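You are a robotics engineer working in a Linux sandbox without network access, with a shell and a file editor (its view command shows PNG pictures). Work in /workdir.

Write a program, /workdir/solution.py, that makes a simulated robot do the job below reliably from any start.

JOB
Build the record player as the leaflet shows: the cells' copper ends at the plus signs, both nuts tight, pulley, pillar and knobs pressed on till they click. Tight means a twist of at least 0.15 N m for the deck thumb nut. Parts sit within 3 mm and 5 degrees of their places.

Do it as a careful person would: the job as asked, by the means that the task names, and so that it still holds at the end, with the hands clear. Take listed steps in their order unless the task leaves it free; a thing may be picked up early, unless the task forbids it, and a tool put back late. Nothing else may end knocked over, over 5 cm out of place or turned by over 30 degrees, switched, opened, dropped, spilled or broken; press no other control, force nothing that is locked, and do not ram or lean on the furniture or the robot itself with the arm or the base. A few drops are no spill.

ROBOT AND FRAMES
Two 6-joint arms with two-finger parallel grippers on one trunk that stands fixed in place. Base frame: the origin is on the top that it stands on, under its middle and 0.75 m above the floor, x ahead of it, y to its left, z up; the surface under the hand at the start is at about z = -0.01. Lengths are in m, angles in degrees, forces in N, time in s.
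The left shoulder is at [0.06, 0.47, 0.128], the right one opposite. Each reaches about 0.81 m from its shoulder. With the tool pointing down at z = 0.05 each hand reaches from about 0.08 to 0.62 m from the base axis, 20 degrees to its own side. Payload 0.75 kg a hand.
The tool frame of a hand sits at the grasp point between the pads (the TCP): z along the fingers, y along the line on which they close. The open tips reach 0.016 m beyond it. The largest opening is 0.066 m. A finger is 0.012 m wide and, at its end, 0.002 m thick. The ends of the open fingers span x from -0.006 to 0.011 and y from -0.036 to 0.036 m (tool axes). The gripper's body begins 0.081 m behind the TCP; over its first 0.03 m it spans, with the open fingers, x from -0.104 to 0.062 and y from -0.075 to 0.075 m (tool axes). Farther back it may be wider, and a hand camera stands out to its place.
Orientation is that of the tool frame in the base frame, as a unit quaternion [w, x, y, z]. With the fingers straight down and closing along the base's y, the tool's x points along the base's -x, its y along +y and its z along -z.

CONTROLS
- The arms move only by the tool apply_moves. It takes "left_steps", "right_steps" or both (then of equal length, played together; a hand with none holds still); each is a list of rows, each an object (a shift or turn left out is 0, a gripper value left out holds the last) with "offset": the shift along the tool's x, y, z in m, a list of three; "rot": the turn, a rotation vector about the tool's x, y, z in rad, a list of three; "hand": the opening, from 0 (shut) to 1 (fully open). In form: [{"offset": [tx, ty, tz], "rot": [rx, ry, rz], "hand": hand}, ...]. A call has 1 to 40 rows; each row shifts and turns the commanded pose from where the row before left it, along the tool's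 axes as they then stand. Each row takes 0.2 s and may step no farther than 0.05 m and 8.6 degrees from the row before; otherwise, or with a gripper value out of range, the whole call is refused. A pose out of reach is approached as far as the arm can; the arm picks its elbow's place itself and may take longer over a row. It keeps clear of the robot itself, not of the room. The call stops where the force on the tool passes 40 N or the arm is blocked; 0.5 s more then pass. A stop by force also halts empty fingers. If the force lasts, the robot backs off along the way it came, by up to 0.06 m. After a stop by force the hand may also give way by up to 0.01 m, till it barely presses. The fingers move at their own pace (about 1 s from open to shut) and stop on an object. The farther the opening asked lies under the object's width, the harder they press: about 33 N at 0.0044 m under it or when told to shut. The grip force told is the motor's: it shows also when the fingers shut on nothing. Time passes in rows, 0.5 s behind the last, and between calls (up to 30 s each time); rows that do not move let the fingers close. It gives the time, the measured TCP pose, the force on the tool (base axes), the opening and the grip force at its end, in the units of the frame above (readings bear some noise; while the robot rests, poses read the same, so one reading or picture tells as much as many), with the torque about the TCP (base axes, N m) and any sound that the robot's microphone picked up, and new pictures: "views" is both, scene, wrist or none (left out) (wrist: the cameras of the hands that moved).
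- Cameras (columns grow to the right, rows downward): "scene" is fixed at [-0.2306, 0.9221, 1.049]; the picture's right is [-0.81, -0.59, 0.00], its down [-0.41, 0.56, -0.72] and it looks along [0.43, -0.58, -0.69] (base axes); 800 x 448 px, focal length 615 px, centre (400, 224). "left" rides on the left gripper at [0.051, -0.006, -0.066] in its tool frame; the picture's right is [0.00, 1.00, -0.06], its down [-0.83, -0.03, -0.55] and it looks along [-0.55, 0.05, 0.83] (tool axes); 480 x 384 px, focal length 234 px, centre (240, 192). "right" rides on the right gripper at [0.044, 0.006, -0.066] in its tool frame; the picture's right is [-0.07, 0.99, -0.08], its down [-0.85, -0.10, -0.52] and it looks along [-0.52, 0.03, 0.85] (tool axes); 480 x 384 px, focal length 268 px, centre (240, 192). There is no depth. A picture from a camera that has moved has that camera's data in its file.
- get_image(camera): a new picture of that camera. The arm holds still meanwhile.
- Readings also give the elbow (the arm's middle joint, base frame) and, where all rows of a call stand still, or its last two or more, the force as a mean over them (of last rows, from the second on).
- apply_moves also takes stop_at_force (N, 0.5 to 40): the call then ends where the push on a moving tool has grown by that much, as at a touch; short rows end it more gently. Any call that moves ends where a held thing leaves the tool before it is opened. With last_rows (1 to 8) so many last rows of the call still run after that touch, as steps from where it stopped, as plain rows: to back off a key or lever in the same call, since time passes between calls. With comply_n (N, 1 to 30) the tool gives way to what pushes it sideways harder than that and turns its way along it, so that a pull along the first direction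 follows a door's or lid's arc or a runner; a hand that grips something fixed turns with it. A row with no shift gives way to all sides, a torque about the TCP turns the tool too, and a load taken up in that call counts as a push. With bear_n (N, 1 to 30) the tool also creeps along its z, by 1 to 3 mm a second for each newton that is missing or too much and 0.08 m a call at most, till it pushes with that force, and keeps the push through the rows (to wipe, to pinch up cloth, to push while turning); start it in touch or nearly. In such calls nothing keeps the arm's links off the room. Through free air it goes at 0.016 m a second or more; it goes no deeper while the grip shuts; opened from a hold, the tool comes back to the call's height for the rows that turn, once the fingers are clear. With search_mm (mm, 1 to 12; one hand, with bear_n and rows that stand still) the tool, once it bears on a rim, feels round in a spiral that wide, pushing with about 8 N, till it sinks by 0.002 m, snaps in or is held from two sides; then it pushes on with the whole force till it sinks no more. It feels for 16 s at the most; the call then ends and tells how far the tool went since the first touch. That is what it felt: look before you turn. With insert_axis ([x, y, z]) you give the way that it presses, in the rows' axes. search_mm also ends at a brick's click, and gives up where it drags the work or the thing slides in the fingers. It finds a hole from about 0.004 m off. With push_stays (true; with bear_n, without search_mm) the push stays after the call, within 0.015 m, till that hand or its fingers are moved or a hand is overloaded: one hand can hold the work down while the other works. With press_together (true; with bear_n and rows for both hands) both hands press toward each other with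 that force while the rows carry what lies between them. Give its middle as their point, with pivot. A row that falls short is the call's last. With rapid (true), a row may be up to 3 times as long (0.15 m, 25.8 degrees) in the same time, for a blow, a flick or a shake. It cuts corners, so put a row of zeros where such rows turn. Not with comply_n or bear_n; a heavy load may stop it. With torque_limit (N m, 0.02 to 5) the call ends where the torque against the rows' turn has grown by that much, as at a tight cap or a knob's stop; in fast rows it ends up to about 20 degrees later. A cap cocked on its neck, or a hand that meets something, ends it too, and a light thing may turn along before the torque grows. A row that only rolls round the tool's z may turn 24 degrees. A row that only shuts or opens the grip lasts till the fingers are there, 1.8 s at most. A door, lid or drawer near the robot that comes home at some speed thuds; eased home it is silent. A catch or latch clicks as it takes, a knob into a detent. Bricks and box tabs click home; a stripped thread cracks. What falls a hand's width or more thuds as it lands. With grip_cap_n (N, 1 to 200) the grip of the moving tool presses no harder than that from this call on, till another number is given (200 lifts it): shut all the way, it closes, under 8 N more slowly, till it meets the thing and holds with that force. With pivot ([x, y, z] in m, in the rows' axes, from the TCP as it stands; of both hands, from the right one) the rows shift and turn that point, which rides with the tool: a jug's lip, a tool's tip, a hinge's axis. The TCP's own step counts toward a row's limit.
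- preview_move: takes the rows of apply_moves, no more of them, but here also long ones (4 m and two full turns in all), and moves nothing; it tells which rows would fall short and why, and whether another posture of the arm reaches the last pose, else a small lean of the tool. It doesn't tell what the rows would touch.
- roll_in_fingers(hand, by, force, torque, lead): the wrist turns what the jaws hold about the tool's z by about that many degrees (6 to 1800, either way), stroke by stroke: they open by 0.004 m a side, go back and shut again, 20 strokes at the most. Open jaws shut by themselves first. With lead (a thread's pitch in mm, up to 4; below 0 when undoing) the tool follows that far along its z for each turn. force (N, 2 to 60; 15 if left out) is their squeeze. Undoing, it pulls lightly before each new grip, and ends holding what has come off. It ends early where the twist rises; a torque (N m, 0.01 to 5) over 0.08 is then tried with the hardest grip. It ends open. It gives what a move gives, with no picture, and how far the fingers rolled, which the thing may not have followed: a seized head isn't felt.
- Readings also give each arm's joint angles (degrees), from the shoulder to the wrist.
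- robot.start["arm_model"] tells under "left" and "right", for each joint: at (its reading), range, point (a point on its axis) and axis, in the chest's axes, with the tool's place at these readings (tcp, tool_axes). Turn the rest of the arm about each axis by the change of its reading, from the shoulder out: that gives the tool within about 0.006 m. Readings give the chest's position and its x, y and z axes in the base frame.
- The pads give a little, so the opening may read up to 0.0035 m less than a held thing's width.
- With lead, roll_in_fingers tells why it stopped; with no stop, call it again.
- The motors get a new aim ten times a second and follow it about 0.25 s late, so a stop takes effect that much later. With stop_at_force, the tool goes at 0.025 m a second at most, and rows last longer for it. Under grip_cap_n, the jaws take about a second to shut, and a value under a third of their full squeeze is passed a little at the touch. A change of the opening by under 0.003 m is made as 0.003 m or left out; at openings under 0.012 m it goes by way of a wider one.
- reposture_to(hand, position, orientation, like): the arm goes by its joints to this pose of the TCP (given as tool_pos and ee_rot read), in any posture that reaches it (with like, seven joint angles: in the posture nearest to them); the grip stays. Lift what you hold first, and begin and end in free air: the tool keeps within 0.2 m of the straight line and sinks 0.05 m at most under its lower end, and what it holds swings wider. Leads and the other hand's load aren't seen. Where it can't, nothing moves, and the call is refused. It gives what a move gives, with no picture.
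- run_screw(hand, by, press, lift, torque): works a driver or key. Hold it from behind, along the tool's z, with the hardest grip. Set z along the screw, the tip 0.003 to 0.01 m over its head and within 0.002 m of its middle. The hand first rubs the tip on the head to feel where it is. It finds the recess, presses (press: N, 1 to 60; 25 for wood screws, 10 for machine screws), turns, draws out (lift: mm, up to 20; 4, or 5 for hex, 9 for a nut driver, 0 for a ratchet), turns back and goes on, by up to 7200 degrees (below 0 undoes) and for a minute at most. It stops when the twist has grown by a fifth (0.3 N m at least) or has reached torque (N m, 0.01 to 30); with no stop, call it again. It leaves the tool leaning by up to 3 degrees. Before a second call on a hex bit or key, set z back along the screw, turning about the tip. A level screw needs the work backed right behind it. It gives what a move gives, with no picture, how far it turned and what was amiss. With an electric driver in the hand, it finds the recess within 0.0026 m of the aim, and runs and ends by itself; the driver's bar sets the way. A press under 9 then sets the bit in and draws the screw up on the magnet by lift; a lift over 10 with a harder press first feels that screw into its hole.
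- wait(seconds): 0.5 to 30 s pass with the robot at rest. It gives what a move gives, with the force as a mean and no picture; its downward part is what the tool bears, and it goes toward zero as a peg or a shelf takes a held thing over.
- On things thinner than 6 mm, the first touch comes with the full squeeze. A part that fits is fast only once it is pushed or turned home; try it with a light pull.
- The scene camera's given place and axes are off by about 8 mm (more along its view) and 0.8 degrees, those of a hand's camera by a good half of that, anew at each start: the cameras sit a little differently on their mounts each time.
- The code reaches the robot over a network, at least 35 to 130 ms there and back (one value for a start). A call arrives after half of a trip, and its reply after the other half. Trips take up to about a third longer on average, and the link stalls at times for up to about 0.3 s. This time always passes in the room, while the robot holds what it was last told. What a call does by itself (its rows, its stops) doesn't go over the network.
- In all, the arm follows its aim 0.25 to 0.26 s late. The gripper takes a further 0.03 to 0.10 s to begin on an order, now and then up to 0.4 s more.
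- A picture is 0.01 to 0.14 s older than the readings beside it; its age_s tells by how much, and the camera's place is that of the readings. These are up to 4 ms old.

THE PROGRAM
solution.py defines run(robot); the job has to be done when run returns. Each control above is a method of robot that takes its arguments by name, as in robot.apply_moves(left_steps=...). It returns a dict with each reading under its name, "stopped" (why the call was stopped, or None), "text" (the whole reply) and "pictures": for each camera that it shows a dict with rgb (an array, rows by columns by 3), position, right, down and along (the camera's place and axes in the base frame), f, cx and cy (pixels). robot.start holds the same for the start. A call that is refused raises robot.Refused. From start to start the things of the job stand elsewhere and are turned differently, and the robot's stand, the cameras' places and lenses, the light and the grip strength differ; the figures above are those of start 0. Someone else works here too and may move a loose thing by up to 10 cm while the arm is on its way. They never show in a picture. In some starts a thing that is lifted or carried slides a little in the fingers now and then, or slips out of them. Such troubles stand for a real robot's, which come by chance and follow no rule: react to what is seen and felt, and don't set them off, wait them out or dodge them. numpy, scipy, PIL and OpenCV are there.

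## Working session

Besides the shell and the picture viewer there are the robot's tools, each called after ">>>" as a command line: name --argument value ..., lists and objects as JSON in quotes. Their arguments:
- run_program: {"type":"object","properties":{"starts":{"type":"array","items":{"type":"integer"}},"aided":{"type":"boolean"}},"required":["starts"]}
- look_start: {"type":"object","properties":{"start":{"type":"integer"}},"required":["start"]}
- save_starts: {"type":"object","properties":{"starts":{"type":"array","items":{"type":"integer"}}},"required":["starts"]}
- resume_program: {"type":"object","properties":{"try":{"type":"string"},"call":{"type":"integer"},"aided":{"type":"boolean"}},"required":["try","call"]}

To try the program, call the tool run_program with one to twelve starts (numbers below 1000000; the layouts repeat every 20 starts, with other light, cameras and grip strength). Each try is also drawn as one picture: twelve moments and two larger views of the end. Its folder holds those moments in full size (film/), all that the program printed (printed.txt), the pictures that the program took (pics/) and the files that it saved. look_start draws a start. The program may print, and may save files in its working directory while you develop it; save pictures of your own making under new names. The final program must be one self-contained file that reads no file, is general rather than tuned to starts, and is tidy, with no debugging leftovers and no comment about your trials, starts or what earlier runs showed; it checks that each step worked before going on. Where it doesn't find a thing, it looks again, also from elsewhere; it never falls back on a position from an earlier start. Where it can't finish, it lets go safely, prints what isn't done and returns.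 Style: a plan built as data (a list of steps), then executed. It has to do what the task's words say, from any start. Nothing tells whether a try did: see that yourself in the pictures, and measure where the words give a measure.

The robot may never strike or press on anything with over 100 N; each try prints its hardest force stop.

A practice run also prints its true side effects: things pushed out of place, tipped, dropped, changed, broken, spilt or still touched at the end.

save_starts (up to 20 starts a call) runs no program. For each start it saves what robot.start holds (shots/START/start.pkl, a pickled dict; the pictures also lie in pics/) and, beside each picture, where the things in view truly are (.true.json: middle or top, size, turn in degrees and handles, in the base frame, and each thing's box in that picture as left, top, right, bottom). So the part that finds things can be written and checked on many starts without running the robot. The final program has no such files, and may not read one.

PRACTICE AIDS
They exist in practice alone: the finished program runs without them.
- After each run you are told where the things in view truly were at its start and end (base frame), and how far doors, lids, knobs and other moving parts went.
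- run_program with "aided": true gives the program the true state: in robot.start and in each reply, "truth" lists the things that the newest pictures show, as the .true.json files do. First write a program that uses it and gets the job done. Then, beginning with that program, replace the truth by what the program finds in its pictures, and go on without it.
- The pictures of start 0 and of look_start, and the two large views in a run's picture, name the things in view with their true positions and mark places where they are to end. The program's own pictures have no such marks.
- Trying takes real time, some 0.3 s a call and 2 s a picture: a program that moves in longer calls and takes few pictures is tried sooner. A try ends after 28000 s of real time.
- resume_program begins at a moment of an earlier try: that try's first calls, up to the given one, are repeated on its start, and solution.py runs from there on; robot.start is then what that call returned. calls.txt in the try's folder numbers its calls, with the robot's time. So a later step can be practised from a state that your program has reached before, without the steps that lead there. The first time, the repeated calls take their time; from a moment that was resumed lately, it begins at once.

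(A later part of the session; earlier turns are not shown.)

```bash
cd /workdir && ls src dev && wc -l src/*.py && cat src/80_steps.py
```

```text
dev:
ba.py
bad.py
both.sh
brief.py
build.sh
core.py
creeps.py
cw.sh
ed.py
fine.py
fine2.py
fine3.py
fine4.py
fric.py
fric2.py
fric3.py
fric4.py
harness.py
ik1.py
kfit.py
lg.sh
log.py
lows.py
m_case.py
m_finger.py
m_finger2.py
m_parts.py
measure.py
mk_groups.py
mv.py
nutlog.py
offs.py
paints.py
pk.py
refit.py
relive.py
scores.py
selfc.py
selfc10.py
selfc2.py
selfc3.py
selfc4.py
selfc5.py
selfc6.py
selfc7.py
selfc8.py
selfc9.py
show.py
t_big.py
t_cal.py
t_cal2.py
t_col.py
t_drift.py
t_drift2.py
t_find.py
t_grip.py
t_hand.py
t_kind.py
t_mis.py
t_mock.py
t_mount.py
t_off.py
t_prof.py
t_route.py
t_scene.py
t_sing.py
t_terms.py
t_turn.py
views.py

src:
00_head.py
10_shape.py
20_kit.py
30_vision.py
40_arm.py
50_calibrate.py
55_find.py
58_scene.py
60_plan.py
70_handle.py
80_steps.py
    94 src/00_head.py
   186 src/10_shape.py
   179 src/20_kit.py
   148 src/30_vision.py
   350 src/40_arm.py
   152 src/50_calibrate.py
   222 src/55_find.py
   208 src/58_scene.py
   207 src/60_plan.py
   197 src/70_handle.py
   375 src/80_steps.py
  2318 total
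# ---------------------------------------------------------------------------
# The plan, and how its steps are carried out
# ---------------------------------------------------------------------------

@dataclass(frozen=True, eq=False)
class Joint:
    """How a part goes into its seat."""
    push: float         # the downward push with which it is seated (N)
    beyond: float       # how far past its seat the hand may aim
    proofs: int = 0     # how often it is tried for its click or its twist, though it looks home


LOOSE, THREAD = Joint(TOUCH, 4 * MM), Joint(TOUCH, 4 * MM, 3)
SNUG, CLICK = Joint(2 * TOUCH, 1.5 * MM), Joint(FIRM, 4 * MM, 3)
SIDEWAYS = Joint(TOUCH / 2, 1 * MM)


@dataclass(frozen=True)
class Step:
    what: str
    kind: Kind
    base: Kind                  # what it goes on
    seat: tuple                 # where its origin ends, in the base's frame (mm)
    depth: float                # how far it goes from its first touch to its seat (mm)
    entry: float                # how far it must sink under a light touch to count as having found its way in
    fit: Joint
    axis: tuple = (0, 0, 1)     # the part's z in the base's frame
    out: tuple = (0, 0, 1)      # the side from which it comes


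PLAN = [
    Step("speaker in its ring", SPEAKER, CASE, (*SPEAKER_AXIS, FLOOR), 6, 3, LOOSE),
    Step("motor in its ring", MOTOR, CASE, (*MOTOR_AXIS, FLOOR), 8, 4.5, LOOSE),
    Step("first cell, copper end at the plus sign", CELL, CASE, (*HOLDERS[0], 22.3), 11, 0, SNUG, (1, 0, 0)),
    Step("second cell, copper end at the plus sign", CELL, CASE, (*HOLDERS[1], 22.3), 11, 0, SNUG, (1, 0, 0)),
    Step("deck over the studs", DECK, CASE, (0, 0, DECK_TOP), 16.5, 11, LOOSE),
    Step("first nut tight", NUT, DECK, (*STUDS[0], 0), 12.2, 3.3, THREAD),
    Step("second nut tight", NUT, DECK, (*STUDS[1], 0), 12.2, 3.3, THREAD),
    Step("pillar pressed in", PILLAR, DECK, (*PILLAR_AXIS, -10), 10, 3, CLICK),
    Step("pulley pressed on", PULLEY, MOTOR, (0, 0, 44), 9, 3, CLICK),
    Step("first knob pressed on", KNOB, DECK, (*KNOB_SHAFTS[0], 3), 9, 3, CLICK),
    Step("second knob pressed on", KNOB, DECK, (*KNOB_SHAFTS[1], 3), 9, 3, CLICK),
    Step("idler on its pin", IDLER, DECK, (*IDLER_AXIS, 5), 9.5, 3.5, LOOSE),
    Step("platter on its boss", PLATTER, DECK, (*PLATTER_AXIS, 5.4), 10, 6, LOOSE),
    Step("tone arm on the pillar and in its rest", TONE_ARM, DECK, (*PILLAR_AXIS, 16.2), 14, 4.5, LOOSE,
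         (0, -0.02, 1)),
    Step("counterweight on the tone arm", WEIGHT, TONE_ARM, (0, 16, TUBE_HEIGHT), 18.4, 8, SIDEWAYS,
         (0, 1, 0), (0, 1, 0)),
]

PITCH = 1.0 * MM        # of the studs' thread
TIGHT = 0.15            # N m
IDLE_TWIST = 0.12       # what the wrist's own friction adds to a twist, till it is measured
MISHAPS = (Trouble, ValueError)     # a picture with too little in it can leave a fit without a solution


def rolled(tool, roll):
    """The tool turned about the line from the wrist to the point between the pads."""
    return tool @ turned(np.eye(4), turn(unit(BETWEEN_PADS + WRIST_TO_TCP * EZ) * roll), BETWEEN_PADS)


class Builder(Handler):

    def __init__(self, robot):
        super().__init__(robot)
        self.done = {}          # each part that is home, and its step
        self.jostled = set()    # those of them that may have been pushed askew since

    def find_kit(self, plan):
        for _ in range(3):
            try:
                views = self.survey()
                self.scene = Scene(self.arms, views)
                return self.scene.discover([step.kind for step in plan if step.kind is not DECK] + [STAND], views)
            except MISHAPS as trouble:
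                print(f"Surveying: {trouble}; looking again")
        raise Trouble("the kit cannot be made out")

    def base(self, step):
        return next(part for part in self.scene.parts if part.kind is step.base)

    def way_out(self, step):
        return self.base(step).pose[:3, :3] @ step.out

    def seats(self, step, part):
        """The poses at which the part may end."""
        seat = self.base(step).pose @ pose(np.multiply(step.seat, self.scene.unit), swing(EZ, step.axis))
        return [seat, upside_down(part.shape, seat)] if step.kind.two_way else [seat]

    def way_left(self, step, part, where):
        return apply(where - self.seats(step, part)[0], part.shape.middle) @ self.way_out(step)

    def near_seat(self, step, part):
        """Poses on the way into the seat, if the part is thought to be about there."""
        poses = [shifted(self.seats(step, part)[0], rise * MM * self.way_out(step))
                 for rise in np.arange(0, step.depth, 3.5)]
        return poses if norm(apply(poses[0], part.shape.middle) - part.middle) < 0.04 else []

    def rise(self, step, part):
        """How far the part stands out of its seat; None unless it is squarely on its way in."""
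        seat, out = max(self.seats(step, part), key=lambda seat: seat[:3, 2] @ part.pose[:3, 2]), self.way_out(step)
        if part.kind.is_round:
            seat = pose(seat[:3, 3], swing(part.pose[:3, 2], seat[:3, 2]) @ part.pose[:3, :3])
        offsets = apply(part.pose - seat, part.shape.edges[:, :3])
        along = offsets @ out
        square = norm(offsets - np.outer(along, out)).max() < 5 * MM and np.ptp(along) < 5 * MM
        return along.mean() if square and -4 * MM < along.mean() < (step.depth - 1) * self.scene.unit else None

    def choose(self, step):
        scene = self.scene
        loose = [part for part in scene.parts if part.kind is step.kind and part not in scene.built]
        for _ in range(3):
            loose = loose or scene.discover([step.kind], self.survey())
        if not loose:
            raise Trouble(f"no {step.kind.name} was found")
        return min(loose, key=lambda part: norm(part.middle - self.seats(step, part)[0][:3, 3]))

    def carry_out(self, step):
        """Look at the part and do what it needs next, till it is seen or felt to be home."""
        scene, part = self.scene, self.choose(step)
        finish = {SNUG: self.tamp, CLICK: self.tamp, THREAD: self.screw_down}.get(step.fit, self.push_home)
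        troubles, proofs, rise, upset = 0, 0, None, False
        for _ in range(20):
            try:
                if upset:
                    self.free_hands()
                    self.inspect(scene.plate)
                    upset = False
                self.mend()
                if troubles >= 2 and rise is None:
                    troubles = 0
                    self.seek(part)
                self.inspect(part, lambda: self.near_seat(step, part))
                rise = self.rise(step, part)
                if rise is None:
                    home, proofs = self.bring(step, part), 0
                else:
                    home = rise < 1.8 * MM and proofs >= step.fit.proofs or finish(step, part)
                    proofs += 1
                if home:
                    part.pose = self.seats(step, part)[0]
                    scene.built.append(part)
                    self.done[part] = step
                    for arm in self.arms:
                        arm.setbacks.clear()
                    return
            except MISHAPS as trouble:
                print(f"{step.what}: {trouble}; looking again")
                troubles, upset = troubles + 1, True
                for arm in self.arms:
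                    arm.setbacks.append(arm.joints)
        raise Trouble(f"the {step.kind.name} would not go home")

    def mend(self):
        """Press home again whatever was heard to pop loose, and see to what was jostled."""
        clicked = [part for part, step in self.done.items() if step.fit is CLICK]
        for arm in self.arms:
            for part in {min(clicked, key=lambda part: norm(part.middle - place)) for place in arm.pops if clicked}:
                self.inspect(self.scene.plate)
                if not any(self.tamp(self.done[part], part) for _ in range(2)):
                    print(f"The {part.kind.name} was pressed again, but did not click.")
            arm.pops.clear()
        while self.jostled:
            part = self.jostled.pop()
            self.scene.built = [other for other in self.scene.built if other is not part]
            self.carry_out(self.done[part])

    def bring(self, step, part):
        """Take the part one leg of its way: to its seat, or to a place for a new grip. Tells whether it clicked."""
        scene, leave = self.scene, (step.depth + 3) * MM * self.way_out(step)
        easy_lean = (10 if step.fit is THREAD else 25) * DEG
        costs = np.min([[grip_costs(scene, arm, part, seat, leave, easy_lean) for arm in self.arms]
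                        for seat in self.seats(step, part)], 0)
        costs[:, [hold.spare for hold in part.kind.holds]] = np.inf
        arm, hold, grip, rest = self.next_leg(part, costs)
        self.pick(arm, part, hold, grip)
        if rest is not None:
            return self.put_down(arm, rest)
        heard = arm.clicks
        self.insert(arm, step, self.best_turn(arm, self.seats(step, part), leave, easy_lean))
        self.press(arm, step)
        return step.fit is CLICK and arm.clicks > heard

    def insert(self, arm, step, seat):
        """Bring the held part before its seat, line it up by sight and feel it in."""
        scene, base, out = self.scene, self.base(step), self.way_out(step)
        seat = inverse(base.pose) @ shifted(seat, step.depth * scene.unit * out)

        def mouth(gap=0.0):
            return shifted(base.pose @ seat @ inverse(arm.grip), gap * out)

        self.travel(arm, shifted(mouth(5 * MM), 0.03 * EZ))
        for spread in (None, 1.0 * MM, 1.4 * MM, 2.0 * MM):
            view = arm.picture()
            self.check_grip(arm, view)
            if not scene.sight(scene.plate, [view]) and step.kind not in (DECK, PLATTER) and not spread:
                raise Trouble("the case is not where it was")
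            if base is not scene.plate:
                scene.sight(base, [view])
            if spread:
                arm.slide(mouth(3 * MM), pace=0.4)
                if self.feel_in(arm, mouth(), step, spread):
                    return
            arm.slide(mouth(7 * MM), pace=0.4, rest=1)
        raise Trouble(f"the {step.kind.name} did not find its seat")

    def feel_in(self, arm, mouth, step, spread):
        """Try the likeliest places round the mouth; tells whether the part went in."""
        across, attempt = swing(EZ, self.way_out(step))[:, :2], self.run_up if step.fit is SIDEWAYS else self.peck
        spots = np.array(list(itertools.product(np.arange(-20, 21) * 0.25 * MM, repeat=2)))
        chance, drift = np.exp(-0.5 * (norm(spots) / spread) ** 2), np.zeros(2)
        for count in range(8):
            spot = spots[chance.argmax()]
            landing, went_in = attempt(arm, shifted(mouth, across @ (spot - drift)), step)
            if went_in:
                return True
            landed, ended = ((tool - mouth)[:3, 3] @ across for tool in (landing, arm.tool))
            drift = np.clip(drift + (landed - spot) / (2 + count / 2), -3 * MM, 3 * MM)
            for tried in (landed, ended):
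                chance *= 1 - 0.6 * np.exp(-2 * (norm(spots - tried) / spread) ** 2)
        return False

    def peck(self, arm, mouth, step):
        """Lower the part lightly; returns the tool's pose as it landed, and whether it sank in."""
        arm.settle(shifted(mouth, 2.5 * MM * EZ), 2 * MM)
        arm.creep(mouth)
        landing = arm.tool
        arm.creep(shifted(mouth, -step.fit.beyond * EZ))
        return landing, arm.lower(shifted(mouth, -step.entry * MM * EZ)) <= 0

    def run_up(self, arm, mouth, step):
        """Slide the part on from the side; returns the tool's pose as it arrived, and whether it went on."""
        out, margin = self.way_out(step), 3 * MM
        self.jostled.add(self.base(step))
        arm.glide(shifted(mouth, 7 * MM * out), out)
        arm.glide(shifted(mouth, 1.5 * MM * out), -out)
        landing = arm.tool
        return landing, arm.glide(shifted(mouth, -(step.entry * MM + margin) * out), -out) < margin

    def press(self, arm, step):
        """Push the held part home and let go."""
        way, left = -self.way_out(step), self.way_left(step, arm.held, arm.tool @ arm.grip)
        goal = shifted(arm.tool, (left + step.fit.beyond) * way)
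        with suppress(Resisted):
            if step.fit is SIDEWAYS:
                self.jostled.add(self.base(step))
                arm.glide(goal, way, step.fit.push)
            else:
                arm.lower(goal, step.fit.push)
        self.let_go(arm)

    def grip_in_place(self, part, easy_lean):
        return cheapest_grip(self.arms, part, [grip_costs(self.scene, arm, part, part.pose, easy_lean=easy_lean * DEG)
                                               for arm in self.arms])

    def push_home(self, step, part):
        arm, hold, grip = self.grip_in_place(part, 25)
        self.pick(arm, part, hold, grip)
        self.press(arm, step)

    def tamp(self, step, part):
        """Press on the part with a fingertip on each side of its middle; tells whether it clicked as it should."""
        def touching(rotation, gap=0.0):
            lowest = PAD_MIDDLE - 0.9 * PAD_HALF * np.clip(rotation[2, 0] / (4 * DEG), -1, 1) * abs(part.pose[2, 2])
            return pose(part.middle + (top + gap) * EZ - rotation @ (lowest, 0, FINGERTIP), rotation)

        scene, heights = self.scene, np.arange(0, 40, 0.25) * MM
        opening = 0.45 * part.kind.holds[0].width * scene.unit
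        column = part.middle + opening / 2 * scene.plate.pose[:3, 0] + np.outer(heights, EZ)
        top = max(heights[thing.distance(column) < 0].max(initial=0) for thing in [part] + scene.built)
        rotations = leaning(SPINS, PITCHES[abs(PITCHES) < 40 * DEG, None]).reshape(-1, 3, 3)
        tools = np.array([touching(rotation, 3 * MM) for rotation in rotations])
        costs = [tool_costs(scene, arm, tools, opening, scene.all_but(part), HOVER * EZ, 8 * DEG)
                 + 20 * (rotations[:, :, 0] @ part.pose[:3, 2]) ** 2 for arm in self.arms]
        hand, index = cheapest(costs, f"no hand can press on the {part.kind.name}")
        arm, rotation = self.arms[hand], rotations[index]
        self.travel(arm, touching(rotation, 15 * MM), opening=0.045)
        if part in scene.built:
            scene.sight(scene.plate, [arm.picture()])
        else:
            self.follow_up(arm, part)
        arm.fingers(opening)
        arm.slide(touching(rotation, 5 * MM), pace=0.4)
        arm.settle(touching(rotation, 2.5 * MM), np.multiply((1, 1, 3), MM))
        goal, heard = touching(rotation, -self.way_left(step, part, part.pose) - step.fit.beyond), arm.clicks
        with suppress(Resisted):
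            arm.lower(goal, HARD if step.fit is CLICK else FIRM)
        arm.slide(shifted(arm.tool, HOVER * EZ), pace=0.4)
        return step.fit is CLICK and arm.clicks > heard

    def stroke(self, arm, centre):
        """Tool poses of the longest free clockwise turn with this point between the pads."""
        wrist, pads = apply(arm.tool, -WRIST_TO_TCP * EZ), apply(arm.tool, BETWEEN_PADS)
        tool = shifted(turned(arm.tool, swing(pads - wrist, centre - wrist), pads), centre - pads)
        rolls = np.radians(np.arange(-160, 161, 20)) - arm.joints[5]
        tools = np.array([rolled(tool, roll) for roll in rolls])
        gaps = self.scene.clearance(tools, hand_spheres(arm, FULL_OPENING), []).min(1)
        nearest = abs(rolls).argmin()
        spans = ndimage.label(gaps >= min(gaps[nearest], 5 * MM))[0]
        return tools[spans == spans[nearest]]

    def take_nut(self, arm, nut, width):
        """Turn the open hand back and grip the nut; returns the tool poses of the next stroke."""
        path = arm.joints_for(self.stroke(arm, nut.middle + 2 * MM * EZ))
        arm.follow(path[path[:, 5] < max(arm.joints[5], path[0, 5] + DEG)][::-1], rapid=True, rest=1)
        arm.confirm_aim()
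        self.follow_up(arm, nut, 0.2)
        tools = self.stroke(arm, nut.middle + MM * EZ)
        arm.settle(tools[0], 1.5 * MM)
        if not arm.shut_on(width):
            raise Trouble("the fingers missed the nut")
        arm.relax()
        return tools

    def screw_down(self, step, nut):
        """Run the nut down stroke by stroke, till it resists a fresh grip at once; tells whether it is tight."""
        arm, hold, grip = self.grip_in_place(nut, 4)
        self.hover(arm, nut, hold, grip)
        arm.slide(shifted(nut.pose @ grip, 2 * MM * EZ), pace=0.4)
        width, idle_twists, twist, wanted = hold.width * self.scene.unit, [IDLE_TWIST], 0.0, 1.6 * TIGHT
        for _ in range(16):
            tools = self.take_nut(arm, nut, width)
            left, start = max(self.way_left(step, nut, nut.pose), 0), arm.joints[5]
            tools[:, 2, 3] -= np.linspace(0, min(left, PITCH * len(tools) / 18), len(tools))
            if left > 2 * PITCH and twist < TIGHT and self.runs_free(arm, tools, np.median(idle_twists)):
                idle_twists.append(arm.twist)
            else:
                twist = self.tighten(arm, nut, arm.joints_for(tools[-1])[5], np.median(idle_twists))
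                wanted = max(wanted - 0.15 * TIGHT * (twist > TIGHT), 1.1 * TIGHT)
            roll = arm.joints[5] - start
            nut.pose = shifted(nut.pose, -min(PITCH * roll / (2 * np.pi), left) * EZ)
            arm.fingers(width + PLAY)
            arm.sure_of_aim, tight = False, twist > wanted and roll < 60 * DEG
            if tight:
                break
        arm.slide(shifted(arm.tool, HOVER * EZ), pace=0.4)
        self.inspect(self.scene.plate)
        return tight and self.way_left(step, nut, nut.pose) < 2.5 * MM

    def runs_free(self, arm, tools, idle_twist):
        """Make a quick stroke; tells whether nothing resisted."""
        try:
            arm.follow(arm.joints_for(tools), rapid=True, torque_limit=0.06)
        except Resisted:
            return False
        return arm.twist < idle_twist + TIGHT / 2

    def tighten(self, arm, nut, last_roll, idle_twist):
        """Turn on step by step, finely where the nut may be down, while the pads stay on it; returns its twist."""
        twists, fine_steps = [0.0, 0.0], 0
        while fine_steps < 18 and np.mean(sorted(twists)[-2:]) < 1.7 * TIGHT and arm.aim[5] < last_roll:
            fine_steps = fine_steps + 1 if len(twists) < 6 or max(twists[-6:]) > TIGHT / 2 else 0
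            roll = (2.5 if fine_steps else 6) * DEG
            aim = shifted(rolled(arm.chain.tool(arm.aim), roll), -PITCH * roll / (2 * np.pi) * EZ)
            arm.send([arm.chain.joints(aim)])
            twists.append(arm.twist - idle_twist)
            if abs(apply(inverse(arm.tool), nut.middle)[0] - PAD_MIDDLE) > 0.6 * PAD_HALF:
                break
        return np.mean(sorted(twists)[-2:])


def run(robot):
    builder, left = Builder(robot), list(PLAN)
    try:
        builder.find_kit(PLAN)
        while left:
            builder.carry_out(left[0])
            print("Done:", left.pop(0).what)
    except MISHAPS as trouble:
        print(f"Gave up: {trouble}. Not done:", "; ".join(step.what for step in left))
    with suppress(Trouble):
        builder.free_hands()
    for arm in builder.arms:
        with suppress(Trouble):
            builder.park(arm)
```

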